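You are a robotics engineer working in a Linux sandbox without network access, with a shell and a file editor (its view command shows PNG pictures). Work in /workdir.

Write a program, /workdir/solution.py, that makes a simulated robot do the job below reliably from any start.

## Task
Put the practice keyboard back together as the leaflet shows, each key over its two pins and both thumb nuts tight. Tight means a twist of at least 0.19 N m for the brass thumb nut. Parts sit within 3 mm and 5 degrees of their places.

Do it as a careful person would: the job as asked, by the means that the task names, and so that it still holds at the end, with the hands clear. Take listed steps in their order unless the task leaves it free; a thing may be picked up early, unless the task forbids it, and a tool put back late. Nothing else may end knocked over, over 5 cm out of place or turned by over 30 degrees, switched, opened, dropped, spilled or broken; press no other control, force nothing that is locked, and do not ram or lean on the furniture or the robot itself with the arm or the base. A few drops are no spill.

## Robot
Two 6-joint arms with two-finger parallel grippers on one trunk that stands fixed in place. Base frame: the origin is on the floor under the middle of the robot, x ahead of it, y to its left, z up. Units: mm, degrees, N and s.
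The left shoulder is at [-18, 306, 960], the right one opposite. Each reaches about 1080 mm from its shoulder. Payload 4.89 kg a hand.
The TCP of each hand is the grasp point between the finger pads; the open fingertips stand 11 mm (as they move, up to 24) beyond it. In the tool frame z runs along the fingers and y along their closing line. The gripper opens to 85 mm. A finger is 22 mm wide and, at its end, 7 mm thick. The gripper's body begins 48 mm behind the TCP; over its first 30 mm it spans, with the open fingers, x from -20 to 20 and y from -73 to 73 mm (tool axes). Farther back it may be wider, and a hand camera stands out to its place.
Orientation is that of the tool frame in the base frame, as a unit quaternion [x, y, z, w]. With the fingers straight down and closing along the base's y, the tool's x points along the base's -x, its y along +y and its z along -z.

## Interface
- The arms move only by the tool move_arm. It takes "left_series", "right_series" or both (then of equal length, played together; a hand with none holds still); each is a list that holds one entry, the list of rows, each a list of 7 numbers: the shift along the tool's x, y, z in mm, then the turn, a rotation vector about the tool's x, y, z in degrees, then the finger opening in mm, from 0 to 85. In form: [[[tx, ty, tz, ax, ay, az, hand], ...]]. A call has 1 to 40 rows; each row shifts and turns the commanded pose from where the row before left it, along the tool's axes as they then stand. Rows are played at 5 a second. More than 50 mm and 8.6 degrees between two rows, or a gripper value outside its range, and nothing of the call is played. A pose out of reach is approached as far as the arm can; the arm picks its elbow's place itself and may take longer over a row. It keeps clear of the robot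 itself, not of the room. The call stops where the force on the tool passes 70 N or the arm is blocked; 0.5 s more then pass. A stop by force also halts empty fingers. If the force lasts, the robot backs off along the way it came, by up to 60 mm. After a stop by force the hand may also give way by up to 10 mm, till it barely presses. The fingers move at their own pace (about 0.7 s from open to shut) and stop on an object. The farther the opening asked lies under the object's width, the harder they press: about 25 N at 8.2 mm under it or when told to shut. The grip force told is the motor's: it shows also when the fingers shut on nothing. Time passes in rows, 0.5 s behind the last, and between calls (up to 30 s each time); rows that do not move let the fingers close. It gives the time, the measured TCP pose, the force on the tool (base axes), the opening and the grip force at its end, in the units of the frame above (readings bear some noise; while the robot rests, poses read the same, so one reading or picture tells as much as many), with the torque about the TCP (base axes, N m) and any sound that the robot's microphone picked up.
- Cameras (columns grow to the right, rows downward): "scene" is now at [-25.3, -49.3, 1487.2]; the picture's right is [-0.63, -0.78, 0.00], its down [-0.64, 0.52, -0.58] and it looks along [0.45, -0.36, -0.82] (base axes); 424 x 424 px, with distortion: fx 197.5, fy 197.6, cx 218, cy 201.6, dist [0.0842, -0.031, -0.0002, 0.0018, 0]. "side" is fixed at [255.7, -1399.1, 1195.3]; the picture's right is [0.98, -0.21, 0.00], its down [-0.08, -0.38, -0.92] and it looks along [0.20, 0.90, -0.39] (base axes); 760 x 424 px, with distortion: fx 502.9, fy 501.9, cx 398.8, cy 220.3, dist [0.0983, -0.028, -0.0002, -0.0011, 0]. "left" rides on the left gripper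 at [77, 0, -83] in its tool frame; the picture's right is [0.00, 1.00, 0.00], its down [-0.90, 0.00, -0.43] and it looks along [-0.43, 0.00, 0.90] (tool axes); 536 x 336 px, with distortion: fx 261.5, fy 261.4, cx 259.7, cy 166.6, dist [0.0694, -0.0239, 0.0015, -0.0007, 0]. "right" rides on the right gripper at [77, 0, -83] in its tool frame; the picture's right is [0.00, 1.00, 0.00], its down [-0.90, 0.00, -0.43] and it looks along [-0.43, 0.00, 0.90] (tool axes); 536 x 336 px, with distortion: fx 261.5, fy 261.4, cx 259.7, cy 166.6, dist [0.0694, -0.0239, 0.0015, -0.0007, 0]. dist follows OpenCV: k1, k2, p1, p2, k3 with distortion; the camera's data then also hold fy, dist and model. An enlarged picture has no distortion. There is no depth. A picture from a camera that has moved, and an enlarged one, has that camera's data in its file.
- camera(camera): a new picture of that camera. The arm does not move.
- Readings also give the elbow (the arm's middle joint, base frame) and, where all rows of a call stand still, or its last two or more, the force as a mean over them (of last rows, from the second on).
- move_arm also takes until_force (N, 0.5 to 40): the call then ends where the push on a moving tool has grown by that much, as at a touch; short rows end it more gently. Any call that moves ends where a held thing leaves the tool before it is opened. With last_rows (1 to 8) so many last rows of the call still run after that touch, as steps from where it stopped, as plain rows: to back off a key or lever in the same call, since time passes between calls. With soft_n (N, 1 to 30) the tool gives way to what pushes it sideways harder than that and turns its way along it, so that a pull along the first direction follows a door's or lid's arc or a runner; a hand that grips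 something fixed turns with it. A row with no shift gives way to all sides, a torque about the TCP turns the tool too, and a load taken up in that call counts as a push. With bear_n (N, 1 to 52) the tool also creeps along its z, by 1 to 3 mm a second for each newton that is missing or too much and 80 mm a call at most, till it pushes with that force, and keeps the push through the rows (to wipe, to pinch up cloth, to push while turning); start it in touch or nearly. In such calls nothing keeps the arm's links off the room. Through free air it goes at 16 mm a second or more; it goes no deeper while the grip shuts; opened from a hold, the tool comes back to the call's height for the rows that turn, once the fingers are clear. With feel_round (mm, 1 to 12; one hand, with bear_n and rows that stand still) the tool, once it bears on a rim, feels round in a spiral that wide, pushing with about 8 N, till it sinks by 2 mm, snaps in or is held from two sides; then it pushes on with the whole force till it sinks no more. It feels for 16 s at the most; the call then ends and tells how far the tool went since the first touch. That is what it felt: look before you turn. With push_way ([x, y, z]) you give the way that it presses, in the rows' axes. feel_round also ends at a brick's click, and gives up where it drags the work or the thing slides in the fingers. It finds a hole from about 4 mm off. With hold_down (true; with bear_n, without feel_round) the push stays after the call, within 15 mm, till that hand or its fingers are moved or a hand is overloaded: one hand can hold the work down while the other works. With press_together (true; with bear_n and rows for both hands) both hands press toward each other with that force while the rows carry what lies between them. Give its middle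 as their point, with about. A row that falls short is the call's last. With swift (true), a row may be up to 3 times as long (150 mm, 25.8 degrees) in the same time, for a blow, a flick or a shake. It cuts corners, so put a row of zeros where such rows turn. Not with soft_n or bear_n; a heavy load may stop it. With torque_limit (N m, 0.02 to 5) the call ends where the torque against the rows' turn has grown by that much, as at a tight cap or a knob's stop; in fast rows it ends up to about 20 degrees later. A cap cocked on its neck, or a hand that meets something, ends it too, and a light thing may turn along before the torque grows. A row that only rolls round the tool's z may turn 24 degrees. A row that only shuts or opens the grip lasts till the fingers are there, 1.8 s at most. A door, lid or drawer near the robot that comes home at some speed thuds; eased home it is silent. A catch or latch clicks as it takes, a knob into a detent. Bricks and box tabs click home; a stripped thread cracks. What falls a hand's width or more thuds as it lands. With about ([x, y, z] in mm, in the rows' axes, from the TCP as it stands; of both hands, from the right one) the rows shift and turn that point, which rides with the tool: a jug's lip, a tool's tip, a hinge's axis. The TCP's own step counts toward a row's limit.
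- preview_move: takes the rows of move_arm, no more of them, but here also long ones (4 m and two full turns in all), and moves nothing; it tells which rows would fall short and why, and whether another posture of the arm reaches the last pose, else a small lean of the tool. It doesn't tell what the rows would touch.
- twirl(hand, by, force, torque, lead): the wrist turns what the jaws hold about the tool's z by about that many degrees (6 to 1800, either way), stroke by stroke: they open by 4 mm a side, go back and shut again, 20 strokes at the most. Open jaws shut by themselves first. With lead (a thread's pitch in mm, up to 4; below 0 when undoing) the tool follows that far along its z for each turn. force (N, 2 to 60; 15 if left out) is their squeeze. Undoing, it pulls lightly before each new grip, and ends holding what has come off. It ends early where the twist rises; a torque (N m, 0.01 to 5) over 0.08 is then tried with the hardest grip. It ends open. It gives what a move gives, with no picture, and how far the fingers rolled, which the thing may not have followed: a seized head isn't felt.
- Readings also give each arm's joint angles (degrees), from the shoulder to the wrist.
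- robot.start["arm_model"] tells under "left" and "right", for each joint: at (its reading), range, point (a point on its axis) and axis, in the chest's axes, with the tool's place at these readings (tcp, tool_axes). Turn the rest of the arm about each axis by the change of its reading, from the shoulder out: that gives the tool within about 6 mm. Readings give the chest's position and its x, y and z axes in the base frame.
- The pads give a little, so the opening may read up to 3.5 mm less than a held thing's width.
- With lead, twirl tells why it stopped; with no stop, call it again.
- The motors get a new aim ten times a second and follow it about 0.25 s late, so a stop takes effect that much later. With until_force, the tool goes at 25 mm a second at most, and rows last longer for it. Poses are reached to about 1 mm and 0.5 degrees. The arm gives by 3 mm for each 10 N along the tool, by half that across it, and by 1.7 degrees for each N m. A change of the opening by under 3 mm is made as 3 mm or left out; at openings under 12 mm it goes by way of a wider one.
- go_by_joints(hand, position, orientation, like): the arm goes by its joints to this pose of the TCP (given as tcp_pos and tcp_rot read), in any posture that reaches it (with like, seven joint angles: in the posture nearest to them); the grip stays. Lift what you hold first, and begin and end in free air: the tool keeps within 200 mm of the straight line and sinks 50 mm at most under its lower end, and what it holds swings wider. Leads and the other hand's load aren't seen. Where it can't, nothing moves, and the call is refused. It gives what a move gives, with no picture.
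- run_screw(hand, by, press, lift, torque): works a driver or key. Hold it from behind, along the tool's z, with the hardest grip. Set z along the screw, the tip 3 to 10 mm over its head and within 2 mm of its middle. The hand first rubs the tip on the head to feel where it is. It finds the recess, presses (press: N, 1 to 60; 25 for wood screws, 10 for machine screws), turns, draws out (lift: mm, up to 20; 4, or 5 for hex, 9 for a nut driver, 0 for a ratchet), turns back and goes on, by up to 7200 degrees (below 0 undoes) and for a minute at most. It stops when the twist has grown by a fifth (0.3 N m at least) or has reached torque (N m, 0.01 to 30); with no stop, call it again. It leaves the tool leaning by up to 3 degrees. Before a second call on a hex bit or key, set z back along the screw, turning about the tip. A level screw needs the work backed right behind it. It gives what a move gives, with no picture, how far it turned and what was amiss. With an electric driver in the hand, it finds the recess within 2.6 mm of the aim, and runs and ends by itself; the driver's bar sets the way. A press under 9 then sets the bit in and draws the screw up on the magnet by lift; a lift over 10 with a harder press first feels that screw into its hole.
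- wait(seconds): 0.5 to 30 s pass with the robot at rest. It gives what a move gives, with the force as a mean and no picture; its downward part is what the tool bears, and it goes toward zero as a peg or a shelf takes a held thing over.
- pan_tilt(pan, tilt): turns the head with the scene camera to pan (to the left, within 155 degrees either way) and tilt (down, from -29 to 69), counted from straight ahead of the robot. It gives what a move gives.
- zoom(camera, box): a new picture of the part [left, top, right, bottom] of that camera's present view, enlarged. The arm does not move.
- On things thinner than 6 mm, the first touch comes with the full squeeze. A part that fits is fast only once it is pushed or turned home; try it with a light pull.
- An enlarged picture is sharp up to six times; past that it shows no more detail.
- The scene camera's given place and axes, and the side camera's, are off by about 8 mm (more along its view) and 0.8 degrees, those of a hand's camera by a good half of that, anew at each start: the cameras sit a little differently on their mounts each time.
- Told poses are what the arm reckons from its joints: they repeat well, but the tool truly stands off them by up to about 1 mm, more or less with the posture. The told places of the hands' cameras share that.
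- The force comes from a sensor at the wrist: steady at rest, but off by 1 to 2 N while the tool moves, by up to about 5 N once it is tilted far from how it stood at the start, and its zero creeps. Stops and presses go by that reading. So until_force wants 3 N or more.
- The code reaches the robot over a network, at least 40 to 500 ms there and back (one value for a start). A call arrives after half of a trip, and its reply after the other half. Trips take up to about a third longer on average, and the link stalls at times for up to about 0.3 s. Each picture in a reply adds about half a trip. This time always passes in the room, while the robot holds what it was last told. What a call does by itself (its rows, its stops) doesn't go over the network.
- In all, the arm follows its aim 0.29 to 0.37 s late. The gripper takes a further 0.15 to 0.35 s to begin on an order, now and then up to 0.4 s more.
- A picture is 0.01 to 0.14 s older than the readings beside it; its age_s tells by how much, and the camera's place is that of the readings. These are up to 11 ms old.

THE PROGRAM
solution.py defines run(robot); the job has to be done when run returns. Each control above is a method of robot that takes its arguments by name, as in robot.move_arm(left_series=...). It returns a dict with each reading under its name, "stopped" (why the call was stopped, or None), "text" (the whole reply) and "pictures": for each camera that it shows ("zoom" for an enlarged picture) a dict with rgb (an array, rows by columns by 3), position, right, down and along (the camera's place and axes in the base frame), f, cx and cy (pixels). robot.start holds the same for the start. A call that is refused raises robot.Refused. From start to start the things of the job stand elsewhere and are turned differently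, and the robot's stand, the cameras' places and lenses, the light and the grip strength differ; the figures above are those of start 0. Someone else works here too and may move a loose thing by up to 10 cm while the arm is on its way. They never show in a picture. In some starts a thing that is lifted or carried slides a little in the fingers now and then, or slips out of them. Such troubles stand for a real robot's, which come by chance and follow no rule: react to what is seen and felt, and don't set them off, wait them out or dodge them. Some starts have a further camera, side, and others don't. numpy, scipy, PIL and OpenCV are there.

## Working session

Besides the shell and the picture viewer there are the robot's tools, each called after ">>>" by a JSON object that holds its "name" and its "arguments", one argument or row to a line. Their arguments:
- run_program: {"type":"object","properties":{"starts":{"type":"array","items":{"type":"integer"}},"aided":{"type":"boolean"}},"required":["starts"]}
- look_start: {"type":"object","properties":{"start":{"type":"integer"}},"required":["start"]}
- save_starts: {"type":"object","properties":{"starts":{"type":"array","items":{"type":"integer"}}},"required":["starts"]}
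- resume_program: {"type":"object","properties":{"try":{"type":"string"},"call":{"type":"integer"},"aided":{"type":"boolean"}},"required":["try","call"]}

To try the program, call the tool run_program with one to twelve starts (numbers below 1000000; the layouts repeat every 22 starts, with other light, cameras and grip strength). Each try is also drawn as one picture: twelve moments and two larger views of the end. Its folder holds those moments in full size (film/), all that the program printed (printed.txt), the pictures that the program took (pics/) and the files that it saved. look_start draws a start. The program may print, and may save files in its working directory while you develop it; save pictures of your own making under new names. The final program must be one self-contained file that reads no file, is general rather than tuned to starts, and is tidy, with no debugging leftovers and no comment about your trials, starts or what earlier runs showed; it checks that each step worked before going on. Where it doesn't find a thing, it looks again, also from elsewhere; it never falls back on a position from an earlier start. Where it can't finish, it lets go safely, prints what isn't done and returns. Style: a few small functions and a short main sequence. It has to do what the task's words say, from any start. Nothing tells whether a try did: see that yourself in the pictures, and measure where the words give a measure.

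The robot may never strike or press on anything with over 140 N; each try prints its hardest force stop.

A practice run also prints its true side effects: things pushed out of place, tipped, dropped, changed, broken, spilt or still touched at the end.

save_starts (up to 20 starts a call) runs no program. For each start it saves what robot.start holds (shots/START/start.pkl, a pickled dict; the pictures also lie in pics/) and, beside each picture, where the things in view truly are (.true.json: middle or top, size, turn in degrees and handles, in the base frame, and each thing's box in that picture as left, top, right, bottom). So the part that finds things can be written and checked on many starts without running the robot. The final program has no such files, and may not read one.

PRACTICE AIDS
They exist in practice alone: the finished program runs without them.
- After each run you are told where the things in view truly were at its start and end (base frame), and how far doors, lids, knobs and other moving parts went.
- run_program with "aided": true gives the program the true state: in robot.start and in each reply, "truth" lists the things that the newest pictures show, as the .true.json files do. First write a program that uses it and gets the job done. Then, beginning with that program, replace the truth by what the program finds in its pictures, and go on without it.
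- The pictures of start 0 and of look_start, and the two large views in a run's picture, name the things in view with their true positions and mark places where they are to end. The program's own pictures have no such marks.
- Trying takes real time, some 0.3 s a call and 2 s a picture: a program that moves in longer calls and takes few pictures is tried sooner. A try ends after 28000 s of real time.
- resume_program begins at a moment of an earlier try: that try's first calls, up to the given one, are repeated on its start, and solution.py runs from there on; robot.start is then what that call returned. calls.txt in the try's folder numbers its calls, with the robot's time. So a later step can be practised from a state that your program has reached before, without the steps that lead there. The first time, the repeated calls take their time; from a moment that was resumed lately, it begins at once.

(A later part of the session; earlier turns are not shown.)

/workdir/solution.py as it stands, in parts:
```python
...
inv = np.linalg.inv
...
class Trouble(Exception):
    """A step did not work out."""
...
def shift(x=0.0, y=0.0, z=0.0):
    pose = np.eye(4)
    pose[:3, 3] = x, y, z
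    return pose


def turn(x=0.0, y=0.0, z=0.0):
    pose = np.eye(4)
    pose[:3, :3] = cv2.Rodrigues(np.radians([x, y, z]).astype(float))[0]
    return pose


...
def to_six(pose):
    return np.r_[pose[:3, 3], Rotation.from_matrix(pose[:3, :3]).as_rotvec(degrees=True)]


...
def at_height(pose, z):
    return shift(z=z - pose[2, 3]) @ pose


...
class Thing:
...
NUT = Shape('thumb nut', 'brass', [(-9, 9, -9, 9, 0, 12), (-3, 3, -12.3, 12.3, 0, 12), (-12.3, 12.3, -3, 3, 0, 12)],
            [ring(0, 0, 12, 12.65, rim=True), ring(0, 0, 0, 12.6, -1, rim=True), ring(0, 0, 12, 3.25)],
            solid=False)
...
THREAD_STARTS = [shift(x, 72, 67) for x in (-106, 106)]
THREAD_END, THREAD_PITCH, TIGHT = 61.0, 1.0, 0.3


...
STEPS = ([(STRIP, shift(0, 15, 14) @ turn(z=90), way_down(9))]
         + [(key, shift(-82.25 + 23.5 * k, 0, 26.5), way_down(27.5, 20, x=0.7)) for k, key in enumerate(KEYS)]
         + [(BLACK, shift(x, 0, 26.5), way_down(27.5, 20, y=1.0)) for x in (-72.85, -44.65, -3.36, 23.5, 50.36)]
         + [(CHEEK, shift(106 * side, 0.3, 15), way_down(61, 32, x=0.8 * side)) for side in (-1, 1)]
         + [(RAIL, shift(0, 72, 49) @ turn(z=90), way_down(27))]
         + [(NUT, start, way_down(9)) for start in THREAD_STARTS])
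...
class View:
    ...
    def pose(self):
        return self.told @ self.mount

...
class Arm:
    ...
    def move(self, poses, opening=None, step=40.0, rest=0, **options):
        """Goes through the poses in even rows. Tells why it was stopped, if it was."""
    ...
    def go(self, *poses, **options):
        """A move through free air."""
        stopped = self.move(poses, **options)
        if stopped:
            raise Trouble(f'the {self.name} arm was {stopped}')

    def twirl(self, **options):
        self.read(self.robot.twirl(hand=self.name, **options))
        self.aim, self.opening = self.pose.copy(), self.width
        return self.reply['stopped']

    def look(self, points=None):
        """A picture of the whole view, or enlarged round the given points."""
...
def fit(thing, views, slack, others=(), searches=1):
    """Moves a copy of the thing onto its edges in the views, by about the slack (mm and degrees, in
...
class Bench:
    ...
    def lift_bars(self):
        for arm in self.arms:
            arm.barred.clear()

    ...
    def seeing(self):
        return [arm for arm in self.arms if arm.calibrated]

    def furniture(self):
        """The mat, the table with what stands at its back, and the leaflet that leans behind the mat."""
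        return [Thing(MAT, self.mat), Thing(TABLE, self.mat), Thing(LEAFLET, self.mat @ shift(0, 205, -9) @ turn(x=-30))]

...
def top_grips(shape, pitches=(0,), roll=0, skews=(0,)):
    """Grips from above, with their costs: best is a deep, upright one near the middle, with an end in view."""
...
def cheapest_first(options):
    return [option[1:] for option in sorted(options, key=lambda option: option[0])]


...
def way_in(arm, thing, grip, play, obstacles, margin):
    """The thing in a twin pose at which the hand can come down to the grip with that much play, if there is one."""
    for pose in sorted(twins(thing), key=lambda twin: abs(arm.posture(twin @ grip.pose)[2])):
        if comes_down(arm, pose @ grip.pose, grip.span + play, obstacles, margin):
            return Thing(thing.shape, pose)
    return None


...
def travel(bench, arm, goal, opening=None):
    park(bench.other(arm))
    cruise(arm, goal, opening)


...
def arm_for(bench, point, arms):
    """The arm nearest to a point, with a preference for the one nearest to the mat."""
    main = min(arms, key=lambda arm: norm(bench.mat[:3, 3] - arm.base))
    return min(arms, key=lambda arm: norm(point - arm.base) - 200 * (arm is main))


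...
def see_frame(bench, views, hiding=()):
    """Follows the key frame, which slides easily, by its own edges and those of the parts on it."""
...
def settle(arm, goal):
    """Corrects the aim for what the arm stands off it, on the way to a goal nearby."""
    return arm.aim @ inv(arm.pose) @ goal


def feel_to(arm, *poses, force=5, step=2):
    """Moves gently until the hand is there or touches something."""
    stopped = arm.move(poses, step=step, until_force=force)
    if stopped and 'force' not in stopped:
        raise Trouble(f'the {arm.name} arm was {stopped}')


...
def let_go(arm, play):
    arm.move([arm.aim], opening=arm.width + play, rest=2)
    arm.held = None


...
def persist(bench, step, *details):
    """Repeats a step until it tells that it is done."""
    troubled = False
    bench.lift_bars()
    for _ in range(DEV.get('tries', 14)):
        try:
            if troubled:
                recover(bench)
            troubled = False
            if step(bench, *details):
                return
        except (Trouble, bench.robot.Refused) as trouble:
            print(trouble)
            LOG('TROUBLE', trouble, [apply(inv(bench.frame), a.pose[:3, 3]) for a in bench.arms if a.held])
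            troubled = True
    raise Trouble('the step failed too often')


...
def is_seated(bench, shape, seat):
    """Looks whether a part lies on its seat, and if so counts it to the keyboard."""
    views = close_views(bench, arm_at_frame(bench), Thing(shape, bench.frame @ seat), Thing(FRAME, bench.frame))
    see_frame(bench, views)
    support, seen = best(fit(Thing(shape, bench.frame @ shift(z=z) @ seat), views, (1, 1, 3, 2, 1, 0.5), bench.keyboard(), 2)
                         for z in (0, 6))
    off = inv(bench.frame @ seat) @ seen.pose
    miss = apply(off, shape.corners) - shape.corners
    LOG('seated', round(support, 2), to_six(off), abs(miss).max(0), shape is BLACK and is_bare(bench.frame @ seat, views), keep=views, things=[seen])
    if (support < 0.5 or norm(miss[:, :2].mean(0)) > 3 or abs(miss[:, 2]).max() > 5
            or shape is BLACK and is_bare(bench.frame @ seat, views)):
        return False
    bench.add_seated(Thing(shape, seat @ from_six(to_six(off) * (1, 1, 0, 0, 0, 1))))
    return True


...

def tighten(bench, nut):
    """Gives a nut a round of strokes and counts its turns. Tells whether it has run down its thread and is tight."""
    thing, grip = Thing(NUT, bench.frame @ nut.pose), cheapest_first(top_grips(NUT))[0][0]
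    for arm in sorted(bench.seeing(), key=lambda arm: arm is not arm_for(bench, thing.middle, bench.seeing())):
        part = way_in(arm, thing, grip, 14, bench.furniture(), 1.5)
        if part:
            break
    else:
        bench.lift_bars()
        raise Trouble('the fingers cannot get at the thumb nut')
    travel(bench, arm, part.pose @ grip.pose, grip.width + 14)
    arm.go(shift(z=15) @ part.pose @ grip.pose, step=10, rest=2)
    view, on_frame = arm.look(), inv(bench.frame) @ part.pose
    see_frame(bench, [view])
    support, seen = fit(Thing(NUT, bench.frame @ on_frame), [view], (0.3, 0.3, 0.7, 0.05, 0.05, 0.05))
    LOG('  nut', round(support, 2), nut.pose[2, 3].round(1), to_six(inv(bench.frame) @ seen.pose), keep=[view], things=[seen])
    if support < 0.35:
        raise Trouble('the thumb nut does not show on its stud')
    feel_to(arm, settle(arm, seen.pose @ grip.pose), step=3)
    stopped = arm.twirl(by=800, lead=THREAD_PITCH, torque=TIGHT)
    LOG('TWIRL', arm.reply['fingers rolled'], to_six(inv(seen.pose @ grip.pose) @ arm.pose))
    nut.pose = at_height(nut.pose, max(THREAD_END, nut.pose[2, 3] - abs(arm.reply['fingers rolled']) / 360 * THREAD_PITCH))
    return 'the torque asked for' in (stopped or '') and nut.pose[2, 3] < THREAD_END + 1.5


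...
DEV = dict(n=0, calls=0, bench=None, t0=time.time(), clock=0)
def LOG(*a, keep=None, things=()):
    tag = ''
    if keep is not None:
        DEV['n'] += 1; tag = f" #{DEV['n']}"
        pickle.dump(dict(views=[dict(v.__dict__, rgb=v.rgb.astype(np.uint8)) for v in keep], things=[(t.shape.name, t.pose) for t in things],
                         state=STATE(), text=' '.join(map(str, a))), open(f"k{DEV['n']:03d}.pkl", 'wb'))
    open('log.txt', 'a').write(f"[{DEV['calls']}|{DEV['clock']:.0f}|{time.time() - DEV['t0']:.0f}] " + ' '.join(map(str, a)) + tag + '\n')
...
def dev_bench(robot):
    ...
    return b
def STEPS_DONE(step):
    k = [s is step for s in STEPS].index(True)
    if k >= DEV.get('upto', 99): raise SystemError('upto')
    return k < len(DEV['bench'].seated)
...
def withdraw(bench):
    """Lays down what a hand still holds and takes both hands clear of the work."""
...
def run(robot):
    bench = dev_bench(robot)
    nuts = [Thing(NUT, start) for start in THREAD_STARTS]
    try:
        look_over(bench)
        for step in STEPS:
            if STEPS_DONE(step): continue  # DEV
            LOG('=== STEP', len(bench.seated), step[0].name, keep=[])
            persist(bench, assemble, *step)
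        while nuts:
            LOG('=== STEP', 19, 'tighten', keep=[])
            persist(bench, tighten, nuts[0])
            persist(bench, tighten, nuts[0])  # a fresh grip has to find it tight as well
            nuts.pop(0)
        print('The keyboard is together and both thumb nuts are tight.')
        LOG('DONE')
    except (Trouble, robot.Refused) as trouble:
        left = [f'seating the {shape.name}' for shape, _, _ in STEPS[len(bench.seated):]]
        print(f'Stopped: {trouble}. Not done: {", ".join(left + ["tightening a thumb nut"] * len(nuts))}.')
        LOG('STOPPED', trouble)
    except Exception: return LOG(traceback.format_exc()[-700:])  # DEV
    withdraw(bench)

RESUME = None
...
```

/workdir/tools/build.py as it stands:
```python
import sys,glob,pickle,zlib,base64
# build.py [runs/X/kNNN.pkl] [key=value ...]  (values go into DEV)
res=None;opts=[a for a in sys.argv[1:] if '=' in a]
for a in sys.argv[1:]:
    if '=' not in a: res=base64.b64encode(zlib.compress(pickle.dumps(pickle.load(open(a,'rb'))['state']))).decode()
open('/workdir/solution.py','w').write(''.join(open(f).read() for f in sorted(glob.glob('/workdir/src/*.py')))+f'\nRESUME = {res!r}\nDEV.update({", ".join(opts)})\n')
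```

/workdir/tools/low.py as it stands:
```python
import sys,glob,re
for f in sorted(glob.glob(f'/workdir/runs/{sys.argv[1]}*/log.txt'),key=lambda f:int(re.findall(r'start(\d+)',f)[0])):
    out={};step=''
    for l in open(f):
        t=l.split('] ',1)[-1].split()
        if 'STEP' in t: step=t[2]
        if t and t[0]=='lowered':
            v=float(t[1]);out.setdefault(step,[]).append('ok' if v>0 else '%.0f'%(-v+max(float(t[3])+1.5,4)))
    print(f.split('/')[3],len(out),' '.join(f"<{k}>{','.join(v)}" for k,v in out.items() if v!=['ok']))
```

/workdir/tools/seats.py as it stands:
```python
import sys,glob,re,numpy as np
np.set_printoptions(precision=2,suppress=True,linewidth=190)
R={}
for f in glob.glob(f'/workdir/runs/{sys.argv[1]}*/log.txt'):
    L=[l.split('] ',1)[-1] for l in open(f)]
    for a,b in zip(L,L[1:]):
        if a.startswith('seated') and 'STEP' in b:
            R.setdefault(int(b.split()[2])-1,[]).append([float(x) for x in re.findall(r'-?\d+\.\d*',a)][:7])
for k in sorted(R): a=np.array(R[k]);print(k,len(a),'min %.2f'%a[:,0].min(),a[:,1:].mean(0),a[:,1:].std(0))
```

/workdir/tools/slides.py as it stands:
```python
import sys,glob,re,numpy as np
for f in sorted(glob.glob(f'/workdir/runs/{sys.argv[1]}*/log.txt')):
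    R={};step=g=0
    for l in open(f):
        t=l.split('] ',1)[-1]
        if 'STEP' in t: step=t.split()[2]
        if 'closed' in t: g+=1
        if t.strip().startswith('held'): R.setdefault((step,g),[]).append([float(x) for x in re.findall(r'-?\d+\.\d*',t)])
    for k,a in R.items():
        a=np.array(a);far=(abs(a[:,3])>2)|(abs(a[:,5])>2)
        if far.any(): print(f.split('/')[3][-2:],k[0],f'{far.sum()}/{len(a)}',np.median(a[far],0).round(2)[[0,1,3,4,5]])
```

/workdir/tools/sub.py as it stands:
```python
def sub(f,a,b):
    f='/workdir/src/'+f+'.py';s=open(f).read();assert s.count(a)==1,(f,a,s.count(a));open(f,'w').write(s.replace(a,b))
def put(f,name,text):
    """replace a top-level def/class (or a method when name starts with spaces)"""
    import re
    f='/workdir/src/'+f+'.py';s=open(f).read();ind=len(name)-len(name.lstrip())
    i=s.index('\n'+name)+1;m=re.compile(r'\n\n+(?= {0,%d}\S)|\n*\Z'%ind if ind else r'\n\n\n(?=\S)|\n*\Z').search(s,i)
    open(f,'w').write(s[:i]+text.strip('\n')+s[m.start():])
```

```bash
cd /workdir && python tools/build.py runs/029_start85/k154.pkl && cat >> solution.py <<'EOF'


def run(robot):
    bench = dev_bench(robot); arm = bench.arms[0]
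    feel_to(arm, shift(z=-15) @ arm.aim, step=3)
    base = arm.aim
    arm.twirl(by=480, lead=1); LOG(arm.reply['text'][-500:])
    def mom(): return np.round(arm.reply.get('right_mean moment', arm.reply['right_moment']), 3)
    for rnd in range(3):
        arm.move([shift(z=-1.4) @ base @ turn(z=-60)], opening=38, rest=3); LOG('open', mom(), [k for k in arm.reply if 'right' in k] if not rnd else '')
        arm.move([arm.aim], opening=0, rest=3); LOG('shut', mom(), arm.width, arm.reply['right_gripper_force'])
        out = []
        for k in range(30):
            arm.move([arm.aim @ turn(z=4)], rest=2); out.append(f'{to_six(inv(base) @ arm.pose)[5] + 60:.0f}:{mom()[2]:.2f}')
            if abs(mom()[2]) > 0.36: break
        LOG(' '.join(out))
        arm.move([arm.aim], opening=38, rest=2)
    for tq in (0.22, 0.25, 0.25, 0.27):
        arm.move([shift(z=-1.4) @ base], opening=38, rest=3)
        arm.twirl(by=300, lead=1, torque=tq); LOG(tq, arm.reply['fingers rolled'], arm.reply['stopped'])
EOF
grep -v "   frame" runs/029_start68/log.txt | sed -n '/STEP 14/,/STEP 16/p' | grep "lowered\|pregrasp\|STEP\|seated" | cut -c1-150; python tools/low.py 029 | tail -30
```

```text
[743|765|956] === STEP 14 cheek block #99
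[777|786|973] pregrasp left (10, 7, 180, 0, 0, 0) 14 0.79 [ 0.51 -0.3   0.12  0.12 -0.   -0.06] #101
[786|799|991] lowered -52.8 drop 5 [1.6 0.2 0.2]
[791|807|1013] lowered -26.8 drop 5 [ 1.8 -1.  -1.2]
[796|816|1039] lowered -22.7 drop 5 [ 1.8 -0.4 -0.8]
[803|824|1057] lowered -51.5 drop 5 [ 1.3 -0.1  0. ]
[810|831|1069] lowered -52.1 drop 5 [0.7 0.9 0.1]
[819|843|1095] lowered -23.3 drop 5 [ 1.5 -1.6 -1.2]
[897|909|1172] pregrasp left (10, 7, 180, 0, 0, 0) 14 0.77 [ 0.07 -0.4   0.12 -0.12 -0.01 -0.14] #121
[910|933|1207] lowered -23.3 drop 5 [ 1.   0.8 -0.4]
[915|944|1243] lowered 0.7 drop 5 [ 3.2 -1.6  1.6]
[923|953|1253] seated 0.84 [ 0.54  0.1  -0.53 -0.24 -0.26  0.38] [1.05 0.32 0.93] False #128
[923|953|1253] === STEP 15 cheek block #129
[933|967|1266] pregrasp left (0, 9, 0, 0, -90, 0) 14 0.76 [-1.03  0.3  -0.3   0.07 -0.03  0.11] #131
[1038|1057|1366] pregrasp right (10, 7, 180, 0, 0, 0) 14 0.83 [ 0.23 -0.28  0.19 -0.01 -0.01 -0.12] #134
[1047|1079|1397] lowered -3.2 drop 5 [-0.1  0.3  0.3]
[1052|1086|1413] lowered -50.7 drop 5 [-0.3 -0.3 -0.8]
[1057|1096|1436] lowered -5.8 drop 5 [-1.   0.  -0.7]
[1066|1111|1467] lowered -4.0 drop 5 [ 0.7  0.1 -0.9]
[1077|1124|1500] lowered -33.2 drop 5 [-0.5 -0.2 -0.3]
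[1082|1136|1518] lowered 1.7 drop 5 [ 0.4  0.2 -0.8]
[1090|1147|1530] seated 0.84 [ 0.01  0.91 -0.56  0.05  0.51  0.11] [0.46 0.93 0.73] False #152
[1090|1147|1530] === STEP 16 rail #153
029_start67 19 <12>17,ok <17>8
029_start68 19 <14>59,33,29,58,59,30,30,ok <15>10,57,12,10,40,ok <17>8
029_start69 19 <13>18,16,20,ok <16>23,22,ok <17>7
029_start73 19 <11>17,ok
029_start75 19 <10>23,ok <17>7
029_start76 19 <16>22,ok <17>8
029_start78 19 <10>21,ok <13>16,16,ok <17>9
029_start81 19 
029_start82 19 <14>58,13,ok <15>10,12,11,12,12,ok <17>9
029_start83 19 <12>18,16,ok <14>24,32,ok <17>6 <18>6
029_start85 19 <15>15,29,15,22,58,ok <17>8 <18>10
029_start86 19 <16>9,23,21,ok
```

>>> {"name": "resume_program", "arguments": {
  "try": "runs/029_start85",
  "call": 878
}}

```text
start 85: the program crashed; ended at 1463 s after 3 calls; force stops 0; side effects: none; picture: runs/030_start85/film.png
truly, at the start (base frame, mm): key frame middle [433.0, -600.0, 798.0], turned -90.0 degrees; red dot key middle [340.0, -308.0, 769.0], turned -90.0 degrees; black key middle [329.0, -780.0, 775.0], turned -90.0 degrees; orange dot key middle [663.0, -357.0, 766.0], turned -80.0 degrees; black key middle [329.0, -828.0, 775.0], turned -90.0 degrees; yellow dot key middle [340.0, -196.0, 769.0], turned -90.0 degrees; green dot key middle [332.0, -243.0, 769.0], turned -90.0 degrees; black key middle [350.0, -892.0, 775.0], turned -87.0 degrees; teal dot key middle [530.0, -308.0, 769.0], turned -90.0 degrees; black key middle [329.0, -924.0, 775.0], turned -90.0 degrees; blue dot key middle [278.0, -554.0, 769.0], turned -11.0 degrees; black key middle [379.0, -1002.0, 775.0], turned 162.0 degrees; purple dot key middle [530.0, -420.0, 769.0], turned -90.0 degrees; wide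 red dot key middle [340.0, -364.0, 769.0], turned -90.0 degrees; contact strip middle [450.0, -890.0, 764.0], turned -90.0 degrees; cheek block middle [530.0, -252.0, 776.0], turned -90.0 degrees
truly, at the end (base frame, mm): key frame middle [434.0, -600.0, 798.0], turned -90.0 degrees; red dot key middle [436.0, -518.0, 799.0], turned -90.0 degrees; black key middle [459.0, -527.0, 805.0], turned -89.0 degrees; orange dot key middle [436.0, -542.0, 799.0], turned -90.0 degrees; black key middle [460.0, -555.0, 805.0], turned -90.0 degrees; yellow dot key middle [436.0, -565.0, 799.0], turned -90.0 degrees; green dot key middle [435.0, -588.0, 799.0], turned -90.0 degrees; black key middle [459.0, -624.0, 805.0], turned -90.0 degrees; teal dot key middle [435.0, -611.0, 799.0], turned -90.0 degrees; black key middle [460.0, -650.0, 805.0], turned -90.0 degrees; blue dot key middle [436.0, -635.0, 799.0], turned -90.0 degrees; black key middle [459.0, -596.0, 805.0], turned -90.0 degrees; purple dot key middle [436.0, -658.0, 799.0], turned -90.0 degrees; wide red dot key middle [436.0, -682.0, 799.0], turned -90.0 degrees; contact strip middle [449.0, -600.0, 782.0], turned -90.0 degrees; cheek block middle [436.0, -493.0, 794.0], turned -90.0 degrees
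Traceback (most recent call last):
  File "solution.py", line 1529, in run
    arm.move([shift(z=-1.4) @ base @ turn(z=-60)], opening=38, rest=3); LOG('open', mom(), [k for k in arm.reply if 'right' in k] if not rnd else '')
    ~~~~~~~~^^^^^^^^^^^^^^^^^^^^^^^^^^^^^^^^^^^^^^^^^^^^^^^^^^^^^^^^^^
  File "solution.py", line 395, in move
    raise OutOfReach(f'the {self.name} arm fell short of its goal')
<run_path>.OutOfReach: the right arm fell short of its goal
```

```bash
cd /workdir && ls runs | tail -3 && cut -c1-700 runs/030_start85/log.txt; tail -22 solution.py
```

```text
029_start85
029_start86
030_start85
[2|1460|1933] .0, 1349.1]
right_tcp_pos: [504.8, -493.3, 850.9]
right_tcp_rot: [0.966, 0.259, 0.0, 0.005]
right_force: [0.4, 0.6, -0.7]
right_mean force: [0.43, 0.46, -0.69]
right_moment: [-0.06, 0.09, 0.01]
right_width: 38.4
right_gripper_force: 0.0
right_joint angles: [-26.4, 8.6, 0.0, 128.7, 137.6, 90.4, 123.6]
right_elbow: [119.9, -442.0, 1380.1]
chest position: [-0.0, 0.1, 960.1]
chest axes: [[1.0, 0.0, 0.0], [0.0, 1.0, 0.0], [0.0, 0.0, 1.0]]
head pan, tilt: [-46.1, 51.1]
fingers rolled: 480.0
strokes: 4
[3|1462|1935]    SHORT ['right hand out of reach, approached as far as the arm can: row 8 (row 8: joint 6 at its end (1 is at the shoulder); short by 1.0 mm and 8.0 degrees)']
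RESUME = 'eJzNV3tYFNcV57HIQ3zUGrEtJlEMhWhQi1bUhDuE6hIXCBiCSBDZZQd2V9hd9kF4u2gFsSMEHD8fEJVWUYNQlMRopMyEENQGUhSagDUKGi1IDY+ANFE/Ojtz7ywoIn6639f7x+7c3/mdc3733HvmYRDscp1pwY500o2wjhfrSGKGUh+vTvbYEK3S4B7x+jidXKzRiJNJwnGDBo9WKbU6jT5aR+4kCRuWSRK2SilH2UmKLLaSvpYSMptcQ7qJLEUCkSCLlNkQNlJdsho3OlnFeJE52zi7NWH5OhkYGLh6iBnsj8hCR0pyfA0xjrEVJ74MAHU+sXOGhrqBBRzvXpmZ1bokFYM4hXjI3lBWG/BlzWbaYtTRA5z79xxfeyobG91u4pGMDMImRiOOx0mZQGZrXJfMfuSqfsHorD92ddb5HVpQJjl+5TqjU/naAiI+SEK9uuDCmRkvp2J9l/M8jzA6I+vnFU8+qAX2lzTy2U4GUPlSvFPH55vpRTEGdYWzAcwqHcgqsJSARbWb7D5j4sRm2tzp/Ga8OuNUKi1OrieJCVpcrMOlpOiXhI1EL4/TMaDbWPpXtQvw03Vi6utiwdR7jE4UeShPn09m1SAcIB6yH1xSN+OE/4LH6OuB+zF/XPrH0veRNvl94/4DautfN0YK+X32WiWKEWSF0BCnEI8PfeifjUL3a2DUtEifYfkz6/tE4X/emDc07UBZ4uU3+Pp8cMvnhXKHABriAPH40HaLA6dN/rfZ9d1vbutuY/LOObxP7CZK5PM1Hq5K/1HvQ0OcQjw+dFVRRtnSi2bX53l79W9+YvLqP64/N80S5+uHJX98x7HjFRriAPH40EUuC/ruXadGTfsc9eXsOulk3Lf3k9zPFqcGmvRR2MCWVlcM4gDx+NBhF4+RFy6ZXZ/jAFHVyeTdmyhqOXxNw+eL6j2cevWkDwZxgHh8aDv9f4vkP5h9fxX9eYIKJu8uzxPfdl7PNOlrtJ3YmxuAQRwgHh964ffVf0ltM7s+R6LwyNdM3srqV5zm/SqN13d02vEdRy+EYBAHiMeHvtuUczqt3ez6lq/23/wzk/dftturp1ASXl9ix4PvvYPW0BAHiMeHrlj59sncWrOfv6C+y37dTN7WKT4TPwhX8/mic1acPLB/JQ1xgHh8aHWba7/oW7PXT+Qa3XKfyRvmY+hw2RjB62svPPTdedKehjhAPD6029D2wJXnzF6/Zrc/7Bxk8n4YO1CEe8Wa+uOs960L5V4YxAHi8aEzzkYtSus2u74XDcl9PzB539jbpiv8o2l/le07OiWn3sIgDhCPD72Y6J0/1GL2/e389M4N4/uJuzr/as3SKD6fXdr8vzsbwmmIU4iH7Pt+DHG5Pffm2PosPJ5ZX3PCFxk9TN495LzKZQaVab/yzhe8lRqOQRwgHjI3yNJmv7m9eez9fQ76BgcNa8/5iymPktY1w9//LA5+XlJQRQOIA8RD5o4bb38T2R/8mPxof/2eWZ9Dv/GroBsk7P60Q1FaWo08GxuStVMU4TTEvRGPt7+z1aq19gn66KBn1nfqzAM273s+hZO1s1u8kSf2pvJnl0PhGMSrEQ/Z51cGYOq256MPJwRiTbzW+Kpv/IqziVfplboxv1oqJu2PKWfUqPu07kJ7KVDcW1Vz6L1MENnoNPjFxiZwN/e0QuUlpVoq0/z6GF52ujfpdBQHdeJJv0vYMgmbWjqQuiwskxL1/fo21YRT3kuiwsoYXlpBSEho25xxqSYcosVxcomG/V7ZRliL5fFjal4clt3rcK6LWrxtxW+D666Bn4qvuokc1oH6SQ1r1u3ahH21PsHVgsGbDmYt7K7rAjekUyNvBqdS7cWffJZ6MYOetsq9TD6koZo/rHxhY6GOqu1puMU80am6WbYfzZ3+p/FptlWpcaVcGUsKMV//emY0EAIZHiclA/VM6WW7x1rAiK194nj+PPYo78+RHRhLZKl/WEfKqS5qiB3XqBKvm/eO5e9/nZ0e0GEIhzwwIWK6p2tJPmcf2oLZsvPiqoeSc/eNhfnYuESWCLF3OabsSKAeJ2y0OrFGRxoPtz1z0jfEq6R4HDsVxOExnMFKzH7rCjHvkhjjEGJLk4K7tr54WoiCC7HgKnbLhNjaPZwJC82YntIuLGe8ioXlzCWTSyNWxhq/pd2M0Wgcg77wAmfRtTREIyxMKJ8HXbAoWrEQkxqGRQgyQDRh6jB09Gx4G0K5C5xRqVbJlTqkEgtEOVKwUSTQc/caxz4hpmnmCvA0Zkzu62kcQkyXCi+SIlgeZzZcgvWOcoTVTUxm43HmdBTc0xN6jzBnpnGCaVAPvdVeaJECcZJci9b4SHWFVM8wlaAtyG9Gz4RcIejK3vnd7rvzRi7iUe8R5id4U8hMjWrmnU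y81b+/3uXs+xpnDpIEXOo9dt+UGyDlODFBGyeX4uwqc7iBE9a6aDV3ljNhxU3VWb+OKx5hr1Op4jaIk3C+QqgeQrCcy85n5mTwKOKNXOMjKvn64nqmK+SxMrbRZGfZMxM6c6AmL8JdCAbLuQ7i3bCwLHggwm7Bi9BNEW4MnfFyNv5H4LK//X/3l6zu4c6iR+0sTAbvKHSKJXfMn8oc1AS3N+U/cHtTctmSceZ3COidkwN7aETryOGNjs6JG63xFEg5QaDOWsaZcdk/HttUYERTdd8/4/LnoiQhKGrT330we+jpmmpsbwqZqdHNCOXDUK8Obyo44dFhx1XWMqybZJcfU431URxdduXh/qEC0im/TV8VjMzIo3z/jFuQXk9MjpbhWt3LapVWrpOrlGx7G/iin0E3yVwL7s5qfLApteyDzdR6hGUM896hDmOdCKvoJONsBXuEmFkyM5NyB4oQaOUpOBkQZBkw00pknU3qTQ9KhZ2l8ajDKAp7bsZFUTiwMxhFMZGZDYvBDI//ATWXD1Q='
DEV.update()


def run(robot):
    bench = dev_bench(robot); arm = bench.arms[0]
    feel_to(arm, shift(z=-15) @ arm.aim, step=3)
    base = arm.aim
    arm.twirl(by=480, lead=1); LOG(arm.reply['text'][-500:])
    def mom(): return np.round(arm.reply.get('right_mean moment', arm.reply['right_moment']), 3)
    for rnd in range(3):
        arm.move([shift(z=-1.4) @ base @ turn(z=-60)], opening=38, rest=3); LOG('open', mom(), [k for k in arm.reply if 'right' in k] if not rnd else '')
        arm.move([arm.aim], opening=0, rest=3); LOG('shut', mom(), arm.width, arm.reply['right_gripper_force'])
        out = []
        for k in range(30):
            arm.move([arm.aim @ turn(z=4)], rest=2); out.append(f'{to_six(inv(base) @ arm.pose)[5] + 60:.0f}:{mom()[2]:.2f}')
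            if abs(mom()[2]) > 0.36: break
        LOG(' '.join(out))
        arm.move([arm.aim], opening=38, rest=2)
    for tq in (0.22, 0.25, 0.25, 0.27):
        arm.move([shift(z=-1.4) @ base], opening=38, rest=3)
        arm.twirl(by=300, lead=1, torque=tq); LOG(tq, arm.reply['fingers rolled'], arm.reply['stopped'])
```

```bash
cd /workdir && sed -i 's/@ base @ turn(z=-60)\]/@ base @ turn(z=-40)]/; s/\[5\] + 60:/[5] + 40:/' solution.py && echo ok
```

```text
ok
```

>>> {"name": "resume_program", "arguments": {
  "try": "runs/029_start85",
  "call": 878
}}

```text
start 85: the program ran to its end; ended at 1733 s after 109 calls; force stops 0; side effects: none; picture: runs/031_start85/film.png
truly, at the start (base frame, mm): key frame middle [433.0, -600.0, 798.0], turned -90.0 degrees; red dot key middle [340.0, -308.0, 769.0], turned -90.0 degrees; black key middle [329.0, -780.0, 775.0], turned -90.0 degrees; orange dot key middle [663.0, -357.0, 766.0], turned -80.0 degrees; black key middle [329.0, -828.0, 775.0], turned -90.0 degrees; yellow dot key middle [340.0, -196.0, 769.0], turned -90.0 degrees; green dot key middle [332.0, -243.0, 769.0], turned -90.0 degrees; black key middle [350.0, -892.0, 775.0], turned -87.0 degrees; teal dot key middle [530.0, -308.0, 769.0], turned -90.0 degrees; black key middle [329.0, -924.0, 775.0], turned -90.0 degrees; blue dot key middle [278.0, -554.0, 769.0], turned -11.0 degrees; black key middle [379.0, -1002.0, 775.0], turned 162.0 degrees; purple dot key middle [530.0, -420.0, 769.0], turned -90.0 degrees; wide red dot key middle [340.0, -364.0, 769.0], turned -90.0 degrees; contact strip middle [450.0, -890.0, 764.0], turned -90.0 degrees; cheek block middle [530.0, -252.0, 776.0], turned -90.0 degrees
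truly, at the end (base frame, mm): key frame middle [434.0, -599.0, 798.0], turned -90.0 degrees; red dot key middle [436.0, -518.0, 799.0], turned -90.0 degrees; black key middle [459.0, -527.0, 805.0], turned -89.0 degrees; orange dot key middle [436.0, -541.0, 799.0], turned -90.0 degrees; black key middle [460.0, -555.0, 805.0], turned -90.0 degrees; yellow dot key middle [436.0, -564.0, 799.0], turned -90.0 degrees; green dot key middle [435.0, -588.0, 799.0], turned -90.0 degrees; black key middle [459.0, -623.0, 805.0], turned -90.0 degrees; teal dot key middle [435.0, -611.0, 799.0], turned -90.0 degrees; black key middle [460.0, -650.0, 805.0], turned -90.0 degrees; blue dot key middle [436.0, -634.0, 799.0], turned -90.0 degrees; black key middle [459.0, -595.0, 805.0], turned -90.0 degrees; purple dot key middle [436.0, -658.0, 799.0], turned -90.0 degrees; wide red dot key middle [436.0, -682.0, 799.0], turned -90.0 degrees; cheek block middle [436.0, -493.0, 794.0], turned -90.0 degrees; cheek block middle [436.0, -705.0, 794.0], turned -90.0 degrees
```

```bash
cd /workdir && sed -n '/strokes/,$p' runs/031_start85/log.txt | cut -c1-420
```

```text
strokes: 4
[3|1466|111] open [-0.04  0.07 -0.01] ['right_tcp_pos', 'right_tcp_rot', 'right_force', 'right_mean force', 'right_moment', 'right_width', 'right_gripper_force', 'right_joint angles', 'right_elbow', "right joints allow a turn about the tool's z of"]
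[4|1468|118] shut [-0.05  0.06 -0.01] 26.0 20.9
[34|1518|374] 4:0.03 8:0.01 12:0.02 16:0.02 20:0.03 24:0.01 28:0.02 32:0.03 36:0.03 40:0.00 44:0.04 48:0.03 52:0.02 56:0.13 60:0.05 64:0.08 68:0.01 72:0.00 76:-0.08 80:0.03 84:0.15 88:0.17 91:0.21 95:0.26 100:0.26 104:0.21 108:0.18 111:0.16 116:0.13 120:0.08
[36|1526|386] open [-0.08  0.04  0.01] 
[37|1528|395] shut [-0.11  0.06 -0.05] 24.8 20.8
[67|1577|703] 4:-0.06 8:0.19 11:0.22 16:0.25 20:0.15 24:0.18 28:0.14 32:0.06 36:0.08 40:-0.03 44:0.01 48:-0.13 52:0.10 55:0.22 60:0.24 64:0.19 68:0.14 72:0.12 76:0.12 80:0.08 84:0.06 88:0.01 92:-0.07 96:-0.05 99:0.20 104:0.22 107:0.20 111:0.20 116:0.19 120:0.13
[69|1584|714] open [-0.09  0.25  0.  ] 
[70|1586|724] shut [-0.01  0.22 -0.07] 25.2 20.9
[100|1637|1057] 4:-0.08 8:-0.03 11:0.33 16:0.20 20:0.15 24:0.14 27:0.12 32:0.08 36:0.05 40:0.00 44:-0.02 48:-0.07 52:-0.06 55:0.12 59:0.22 63:0.22 68:0.20 72:0.13 76:0.15 80:0.13 84:0.04 88:0.06 92:-0.01 96:-0.04 100:-0.05 103:0.25 108:0.23 112:0.20 115:0.19 120:0.16
[103|1656|1122]    ! twirl the twist at the wrist rose to the torque asked for []
[103|1656|1122] 0.22 19.0 the twist at the wrist rose to the torque asked for
[105|1672|1183]    ! twirl the twist at the wrist rose to the torque asked for []
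[105|1672|1183] 0.25 18.0 the twist at the wrist rose to the torque asked for
[107|1688|1241]    ! twirl the twist at the wrist rose to the torque asked for []
[107|1688|1241] 0.25 19.0 the twist at the wrist rose to the torque asked for
[109|1733|1406]    ! twirl the twist at the wrist rose to the torque asked for []
[109|1733|1406] 0.27 152.0 the twist at the wrist rose to the torque asked for
```

```bash
cd /workdir; python tools/low.py 025; python tools/seats.py 029 | cut -c1-150 | tail -22; python tools/slides.py 029 | cut -c1-100 | head -30
```

```text
025_start48 19 <13>19,ok
025_start49 19 <11>24,ok <15>40,ok
025_start51 18 <4>20,ok <11>21,ok <17>8,12,13,11,11,11,11,12,10,11,11,10,10,10,9,8,9,9,8,9,10,9,9,8,8,11,11,9,9
025_start52 19 <14>7,ok
025_start54 18 <12>20,21,ok <17>ok,11,11,10,10,10,10,10,10,8,9,9,9,11,10,9,9,9,8,11,10,9,9,9,9
025_start55 19 <15>7,ok
025_start59 19 <3>20,20,ok <11>22,21,21,22,ok <14>58,22,57,40,59,ok <15>6,26,7,60,61,57,23,59,59,58,ok <16>25,5,ok <17>7 <18>7
025_start60 19 <10>27,7,27,17,26,23,23,ok <11>25,ok <13>19,19,ok <14>61,ok <16>26,26,26,26,25,25,ok <17>8 <18>10
025_start62 19 <11>23,ok <17>7
025_start63 6 
025_start64 13 
025_start65 19 <5>5,ok <18>8
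0 12 min 0.73 [ 0.04 -0.15  0.25  0.03  0.48  0.09] [0.44 0.41 0.17 0.16 0.41 0.18]
1 12 min 0.80 [ 0.02  0.17 -0.2  -0.13  0.   -0.  ] [0.4  0.55 0.28 0.17 0.26 0.23]
2 12 min 0.79 [ 0.31  0.59 -0.07 -0.06 -0.19 -0.03] [0.32 0.46 0.13 0.08 0.41 0.25]
3 12 min 0.76 [ 0.03  0.19 -0.06 -0.07 -0.05  0.14] [0.37 0.18 0.09 0.1  0.22 0.29]
4 12 min 0.78 [ 0.22  0.31 -0.   -0.04 -0.04 -0.16] [0.43 0.64 0.13 0.08 0.3  0.24]
5 12 min 0.80 [ 0.09  0.18  0.   -0.07 -0.25 -0.04] [0.42 0.47 0.11 0.07 0.37 0.25]
6 12 min 0.71 [ 0.12  0.44 -0.05 -0.07 -0.21  0.14] [0.25 0.43 0.12 0.1  0.36 0.27]
7 12 min 0.76 [ 0.19  0.41 -0.06 -0.06 -0.34  0.44] [0.35 0.33 0.17 0.07 0.36 0.26]
8 12 min 0.83 [ 0.24  0.11 -0.13  0.04  0.02 -0.01] [0.47 0.43 0.18 0.07 0.29 0.24]
9 12 min 0.68 [ 0.14 -0.13  0.17 -0.4   0.16  0.1 ] [0.56 0.44 0.55 0.57 0.6  0.15]
10 12 min 0.68 [ 0.33 -0.06  0.17 -0.36  0.1  -0.05] [0.62 0.4  0.55 0.31 0.61 0.28]
11 12 min 0.68 [ 0.56  0.09  0.03 -0.07 -0.09  0.09] [0.52 0.4  0.61 0.49 0.45 0.22]
12 12 min 0.70 [ 0.35 -0.03 -0.16  0.07 -0.08 -0.05] [0.53 0.65 0.61 0.54 0.59 0.34]
13 12 min 0.70 [ 0.14  0.21  0.08 -0.02 -0.1   0.14] [0.55 0.46 0.56 0.42 0.57 0.17]
14 12 min 0.75 [ 0.45 -0.22 -0.41 -0.1  -0.31 -0.03] [0.5  0.54 0.38 0.18 0.38 0.19]
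15 12 min 0.77 [ 0.15  0.04 -0.37 -0.07  0.03 -0.01] [0.47 0.52 0.41 0.14 0.39 0.28]
16 12 min 0.72 [-0.24 -0.24 -0.06 -0.01 -0.05  0.11] [0.25 0.54 0.19 0.18 0.27 0.21]
17 12 min 0.59 [ 0.3  -0.91 -0.1   1.05 -0.25  0.  ] [0.27 0.4  0.46 0.85 0.75 0.  ]
18 12 min 0.64 [ 0.04 -0.52 -0.15  0.97  0.08  0.  ] [0.24 0.47 0.26 0.89 0.83 0.  ]
68 14 13/16 [ 0.76  0.71  0.93 -0.58  2.76]
68 15 11/17 [ 0.73  0.69  2.11 -0.44  2.24]
68 16 2/6 [ 0.66  0.66  0.62 -2.71  3.21]
73 3 2/2 [ 0.77  0.62  0.39 -1.9   2.69]
73 10 2/2 [ 0.66  0.58  1.72 -5.14  4.53]
75 1 5/5 [ 0.75  0.58  2.19 -4.53  5.91]
75 7 4/4 [ 0.76  0.72  1.02 -1.85  2.62]
75 10 5/12 [ 0.67  0.65  0.06  2.73 -4.02]
75 14 4/6 [ 0.72  0.68 -1.3  -3.46 -2.5 ]
78 2 2/8 [0.66 0.66 1.87 0.85 2.4 ]
81 12 2/4 [ 0.64  0.66 -2.42  1.98 -1.04]
82 14 5/9 [ 0.73  0.62  0.37 -0.73  2.47]
82 15 1/19 [ 0.72  0.74  0.91 -1.75  3.04]
83 6 2/2 [ 0.72  0.62  1.03 -1.59  2.29]
83 14 10/10 [ 0.73  0.64 -1.08 -6.54 -4.1 ]
85 3 3/4 [ 0.74  0.65  0.59 -1.88  2.62]
85 15 13/17 [ 0.73  0.7   1.55 -1.61  2.67]
85 18 2/2 [ 0.46  0.35  2.48 -0.    0.02]
```

```bash
cd /workdir && cat > tools/e1.py <<'EOF'
from sub import *
sub('b_shapes',"THREAD_END, THREAD_PITCH, TIGHT = 61.0, 1.0, 0.3\n","""THREAD_END, THREAD_PITCH = 61.0, 1.0
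FIRM, TIGHT = 0.28, 0.21  # N m: the twist aimed at, and the 0.19 asked for plus the sensor's noise
""")
sub('b_shapes',"shift(106 * side, 0.3, 15)","shift(106 * side, 0, 15)")
put('i_act','def tighten','''
def surround(bench, nut):
    """Brings the open fingers of an arm round a nut on its stud. Gives that arm."""
    thing, grip = Thing(NUT, bench.frame @ nut.pose), cheapest_first(top_grips(NUT))[0][0]
    arm = arm_for(bench, thing.middle, bench.seeing())
    part = way_in(arm, thing, grip, 14, bench.furniture(), 1.5)
    if not part:
        bench.lift_bars()
        raise Trouble('the fingers cannot get at the thumb nut')
    travel(bench, arm, part.pose @ grip.pose, grip.width + 14)
    arm.go(shift(z=15) @ part.pose @ grip.pose, step=10, rest=2)
    view, on_frame = arm.look(), inv(bench.frame) @ part.pose
    see_frame(bench, [view])
    support, seen = fit(Thing(NUT, bench.frame @ on_frame), [view], (0.3, 0.3, 0.7, 0.05, 0.05, 0.05))
    LOG('  nut', round(support, 2), nut.pose[2, 3].round(1), to_six(inv(bench.frame) @ seen.pose), keep=[view], things=[seen])
    if support < 0.35:
        raise Trouble('the thumb nut does not show on its stud')
    feel_to(arm, settle(arm, seen.pose @ grip.pose), step=3)
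    return arm


def greatest_twist(arm):
    """Turns a nut on in small steps, till it resists firmly or the pads slide. Gives the greatest twist that it took."""
    arm.go(arm.aim @ turn(z=-30))
    zero = np.mean([arm.robot.wait(seconds=0.5)[arm.name + '_moment'][2] for _ in range(4)])
    arm.go(arm.aim, opening=0)
    twists, greatest = [0.0], 0.0
    for _ in range(20):
        arm.go(arm.aim @ turn(z=3))
        twists.append(arm.reply[arm.name + '_moment'][2] - zero)
        greatest = max(greatest, np.mean(twists[-2:]))
        if greatest > FIRM or greatest > TIGHT > twists[-1]:
            break
    LOG('TWIST', round(greatest, 3), round(zero, 3), arm.reply[arm.name + '_gripper_force'], np.array(twists))
    let_go(arm, 12)
    return greatest


def tighten(bench, nut):
    """Gives a nut a round of strokes and counts its turns. Tells whether it has run down its thread and is tight."""
    arm, per_degree = surround(bench, nut), THREAD_PITCH / 360
    stopped = arm.twirl(by=min(800, round((nut.pose[2, 3] - THREAD_END) / per_degree) + 100), lead=THREAD_PITCH, torque=FIRM)
    LOG('TWIRL', arm.reply['fingers rolled'])
    height = nut.pose[2, 3] - abs(arm.reply['fingers rolled']) * per_degree
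    nut.pose = at_height(nut.pose, max(height, THREAD_END))
    if height > THREAD_END + 1.5 * ('torque' in (stopped or '')):
        return False
    twist = greatest_twist(surround(bench, nut))
    print(f'A thumb nut took a twist of {twist:.2f} N m.')
    return twist > TIGHT
''')
sub('y_main',"            persist(bench, tighten, nuts[0])  # a fresh grip has to find it tight as well\n","")
sub('i_act',"            print(trouble)\n","            print(f'Mishap: {trouble}.')\n")
EOF
cd tools && python e1.py && cd .. && python tools/build.py runs/029_start85/k154.pkl && sed -i 's/^    nuts = \[Thing(NUT, start) for start in THREAD_STARTS\]/&; nuts[0].pose = at_height(nuts[0].pose, 62.556)/' solution.py && cat tools/final.py
```

```text
import glob,re
# builds the finished solution.py: src without the development lines
s=''.join(open(f).read() for f in sorted(glob.glob('/workdir/src/*.py')) if 'x_dev' not in f)
s=''.join(l for l in s.splitlines(True) if not re.search(r'^\s*LOG\(|# DEV|grip\.about =|thing\.score =',l))
s=s.replace("DEV.get('tries', 14)","14").replace('dev_bench','Bench').rstrip()+'\n'
assert 'DEV' not in s and 'LOG' not in s
compile(s,'solution.py','exec');open('/workdir/solution.py','w').write(s)
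```

>>> {"name": "resume_program", "arguments": {
  "try": "runs/029_start85",
  "call": 878
}}

```text
start 85: the program ran to its end; ended at 1723 s after 62 calls; force stops 0; side effects: none; picture: runs/032_start85/film.png
truly, at the start (base frame, mm): key frame middle [433.0, -600.0, 798.0], turned -90.0 degrees; red dot key middle [340.0, -308.0, 769.0], turned -90.0 degrees; black key middle [329.0, -780.0, 775.0], turned -90.0 degrees; orange dot key middle [663.0, -357.0, 766.0], turned -80.0 degrees; black key middle [329.0, -828.0, 775.0], turned -90.0 degrees; yellow dot key middle [340.0, -196.0, 769.0], turned -90.0 degrees; green dot key middle [332.0, -243.0, 769.0], turned -90.0 degrees; black key middle [350.0, -892.0, 775.0], turned -87.0 degrees; teal dot key middle [530.0, -308.0, 769.0], turned -90.0 degrees; black key middle [329.0, -924.0, 775.0], turned -90.0 degrees; blue dot key middle [278.0, -554.0, 769.0], turned -11.0 degrees; black key middle [379.0, -1002.0, 775.0], turned 162.0 degrees; purple dot key middle [530.0, -420.0, 769.0], turned -90.0 degrees; wide red dot key middle [340.0, -364.0, 769.0], turned -90.0 degrees; contact strip middle [450.0, -890.0, 764.0], turned -90.0 degrees; cheek block middle [530.0, -252.0, 776.0], turned -90.0 degrees
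truly, at the end (base frame, mm): key frame middle [434.0, -600.0, 798.0], turned -90.0 degrees; red dot key middle [436.0, -518.0, 799.0], turned -90.0 degrees; black key middle [459.0, -527.0, 805.0], turned -89.0 degrees; orange dot key middle [436.0, -542.0, 799.0], turned -90.0 degrees; black key middle [460.0, -555.0, 805.0], turned -90.0 degrees; yellow dot key middle [436.0, -565.0, 799.0], turned -90.0 degrees; green dot key middle [435.0, -588.0, 799.0], turned -90.0 degrees; black key middle [459.0, -624.0, 805.0], turned -90.0 degrees; teal dot key middle [435.0, -611.0, 799.0], turned -90.0 degrees; black key middle [460.0, -650.0, 805.0], turned -90.0 degrees; blue dot key middle [437.0, -635.0, 799.0], turned -90.0 degrees; black key middle [459.0, -596.0, 805.0], turned -90.0 degrees; purple dot key middle [436.0, -658.0, 799.0], turned -90.0 degrees; wide red dot key middle [436.0, -682.0, 799.0], turned -90.0 degrees; contact strip middle [449.0, -600.0, 782.0], turned -90.0 degrees; cheek block middle [436.0, -493.0, 794.0], turned -90.0 degrees
A thumb nut took a twist of 0.22 N m.
A thumb nut took a twist of 0.25 N m.
The keyboard is together and both thumb nuts are tight.
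```

```bash
cd /workdir && grep -v "   frame" runs/032_start85/log.txt | cut -c1-220
```

```text
[0|0|1] === STEP 19 tighten #1
[5|1431|6]   nut 0.71 62.6 [-105.41   71.52   62.32   -0.     -0.    150.  ] #2
[7|1485|187]    ! twirl the twist at the wrist rose to the torque asked for []
[7|1485|187] TWIRL 569.0
[12|1490|193]   nut 0.69 61.0 [-105.43   71.52   60.54   -0.     -0.    150.  ] #3
[21|1505|221] TWIST 0.225 0.01 21.0 [0.   0.25 0.2 ]
[22|1507|226] === STEP 19 tighten #4
[27|1513|232]   nut 0.7 67.0 [106.4  71.5  66.8   0.   -0.  120. ] #5
[29|1570|413] TWIRL 800.0
[34|1576|419]   nut 0.71 64.8 [106.52  71.32  64.8    0.    -0.   120.  ] #6
[36|1633|616] TWIRL 800.0
[41|1640|623]   nut 0.67 62.6 [106.37  71.4   62.35   0.    -0.   120.  ] #7
[43|1694|821]    ! twirl the twist at the wrist rose to the torque asked for []
[43|1694|821] TWIRL 577.0
[48|1699|827]   nut 0.65 61.0 [106.36  71.33  60.9    0.    -0.   120.  ] #8
[59|1716|870] TWIST 0.25 0.0 20.7 [0.   0.26 0.24 0.24 0.19]
[60|1718|877] DONE
```

```bash
cd /workdir && cat > tools/e1.py <<'EOF'
from sub import *
sub('b_shapes',"0.28, 0.21 ","0.28, 0.2 ")
sub('i_act','''"""Repeats a step until it tells that it is done."""''','''"""Repeats a step until it is done, recovering from mishaps. Tells whether it got done."""''')
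sub('i_act',"""                return
        except (Trouble, bench""","""                return True
        except (Trouble, bench""")
sub('i_act',"    raise Trouble('the step failed too often')\n","    return False\n")
put('y_main','def run','''
def run(robot):
    bench, nuts = dev_bench(robot), [Thing(NUT, start) for start in THREAD_STARTS]
    try:
        look_over(bench)
        if all(persist(bench, assemble, *step) for step in STEPS):
            nuts = [nut for nut in nuts if not persist(bench, tighten, nut)]
    except (Trouble, robot.Refused) as trouble:
        print(f'Stopped: {trouble}.')
    except Exception: return LOG(traceback.format_exc()[-700:])  # DEV
    withdraw(bench)
    left = [f'seating the {shape.name}' for shape, _, _ in STEPS[len(bench.seated):]] + ['tightening a thumb nut'] * len(nuts)
    LOG('STOPPED' if left else 'DONE')
    print(f'Not done: {", ".join(left)}.' if left else 'The keyboard is together and both thumb nuts are tight.')
''')
put('x_dev','def STEPS_DONE','''
_persist = persist
def persist(bench, step, *details):
    k = [s[1] is details[1] for s in STEPS].index(True) if step is assemble else 19
    if k >= DEV.get('upto', 99): raise SystemError('upto')
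    if k < len(bench.seated): return True
    LOG('=== STEP', k, details[0].name if k < 19 else 'tighten', keep=[])
    return _persist(bench, step, *details)
_look_over = look_over
def look_over(bench):
    if not RESUME: _look_over(bench)
''')
EOF
cd tools && python e1.py && cd .. && python tools/build.py limit=5400 && tail -48 solution.py
```

```text
    if RESUME:
        st = pickle.loads(zlib.decompress(base64.b64decode(RESUME))); SH = {s.name: s for s, _, _ in STEPS}
        robot.start.update(st['start']); robot.start['pictures'] = {n: dict(l, rgb=np.zeros(l['size'])) for n, l in st['start']['lens'].items()}
    b = DEV['bench'] = Bench(robot)
    if RESUME:
        b.mat, b.frame, b.loose = st['mat'], st['frame'], [Thing(SH[n], p) for n, p in st['loose']]
        for k in range(st['seated']): b.add_seated(Thing(STEPS[k][0], st['built'][k] if 'built' in st else STEPS[k][1]))
        for a, d in zip(b.arms, st['arms']):
            a.__dict__.update(d); a.held = a.held and Thing(SH[a.held[0]], a.held[1])
    return b
_persist = persist
def persist(bench, step, *details):
    k = [s[1] is details[1] for s in STEPS].index(True) if step is assemble else 19
    if k >= DEV.get('upto', 99): raise SystemError('upto')
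    if k < len(bench.seated): return True
    LOG('=== STEP', k, details[0].name if k < 19 else 'tighten', keep=[])
    return _persist(bench, step, *details)
_look_over = look_over
def look_over(bench):
    if not RESUME: _look_over(bench)


def withdraw(bench):
    """Lays down what a hand still holds and takes both hands clear of the work."""
    if any(arm.opening == 0 for arm in bench.arms):
        with suppress(Trouble, bench.robot.Refused):
            recover(bench)
    for arm in bench.arms:
        with suppress(Trouble, bench.robot.Refused):
            park(arm)


def run(robot):
    bench, nuts = dev_bench(robot), [Thing(NUT, start) for start in THREAD_STARTS]
    try:
        look_over(bench)
        if all(persist(bench, assemble, *step) for step in STEPS):
            nuts = [nut for nut in nuts if not persist(bench, tighten, nut)]
    except (Trouble, robot.Refused) as trouble:
        print(f'Stopped: {trouble}.')
    except Exception: return LOG(traceback.format_exc()[-700:])  # DEV
    withdraw(bench)
    left = [f'seating the {shape.name}' for shape, _, _ in STEPS[len(bench.seated):]] + ['tightening a thumb nut'] * len(nuts)
    LOG('STOPPED' if left else 'DONE')
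    print(f'Not done: {", ".join(left)}.' if left else 'The keyboard is together and both thumb nuts are tight.')

RESUME = None
DEV.update(limit=5400)
```

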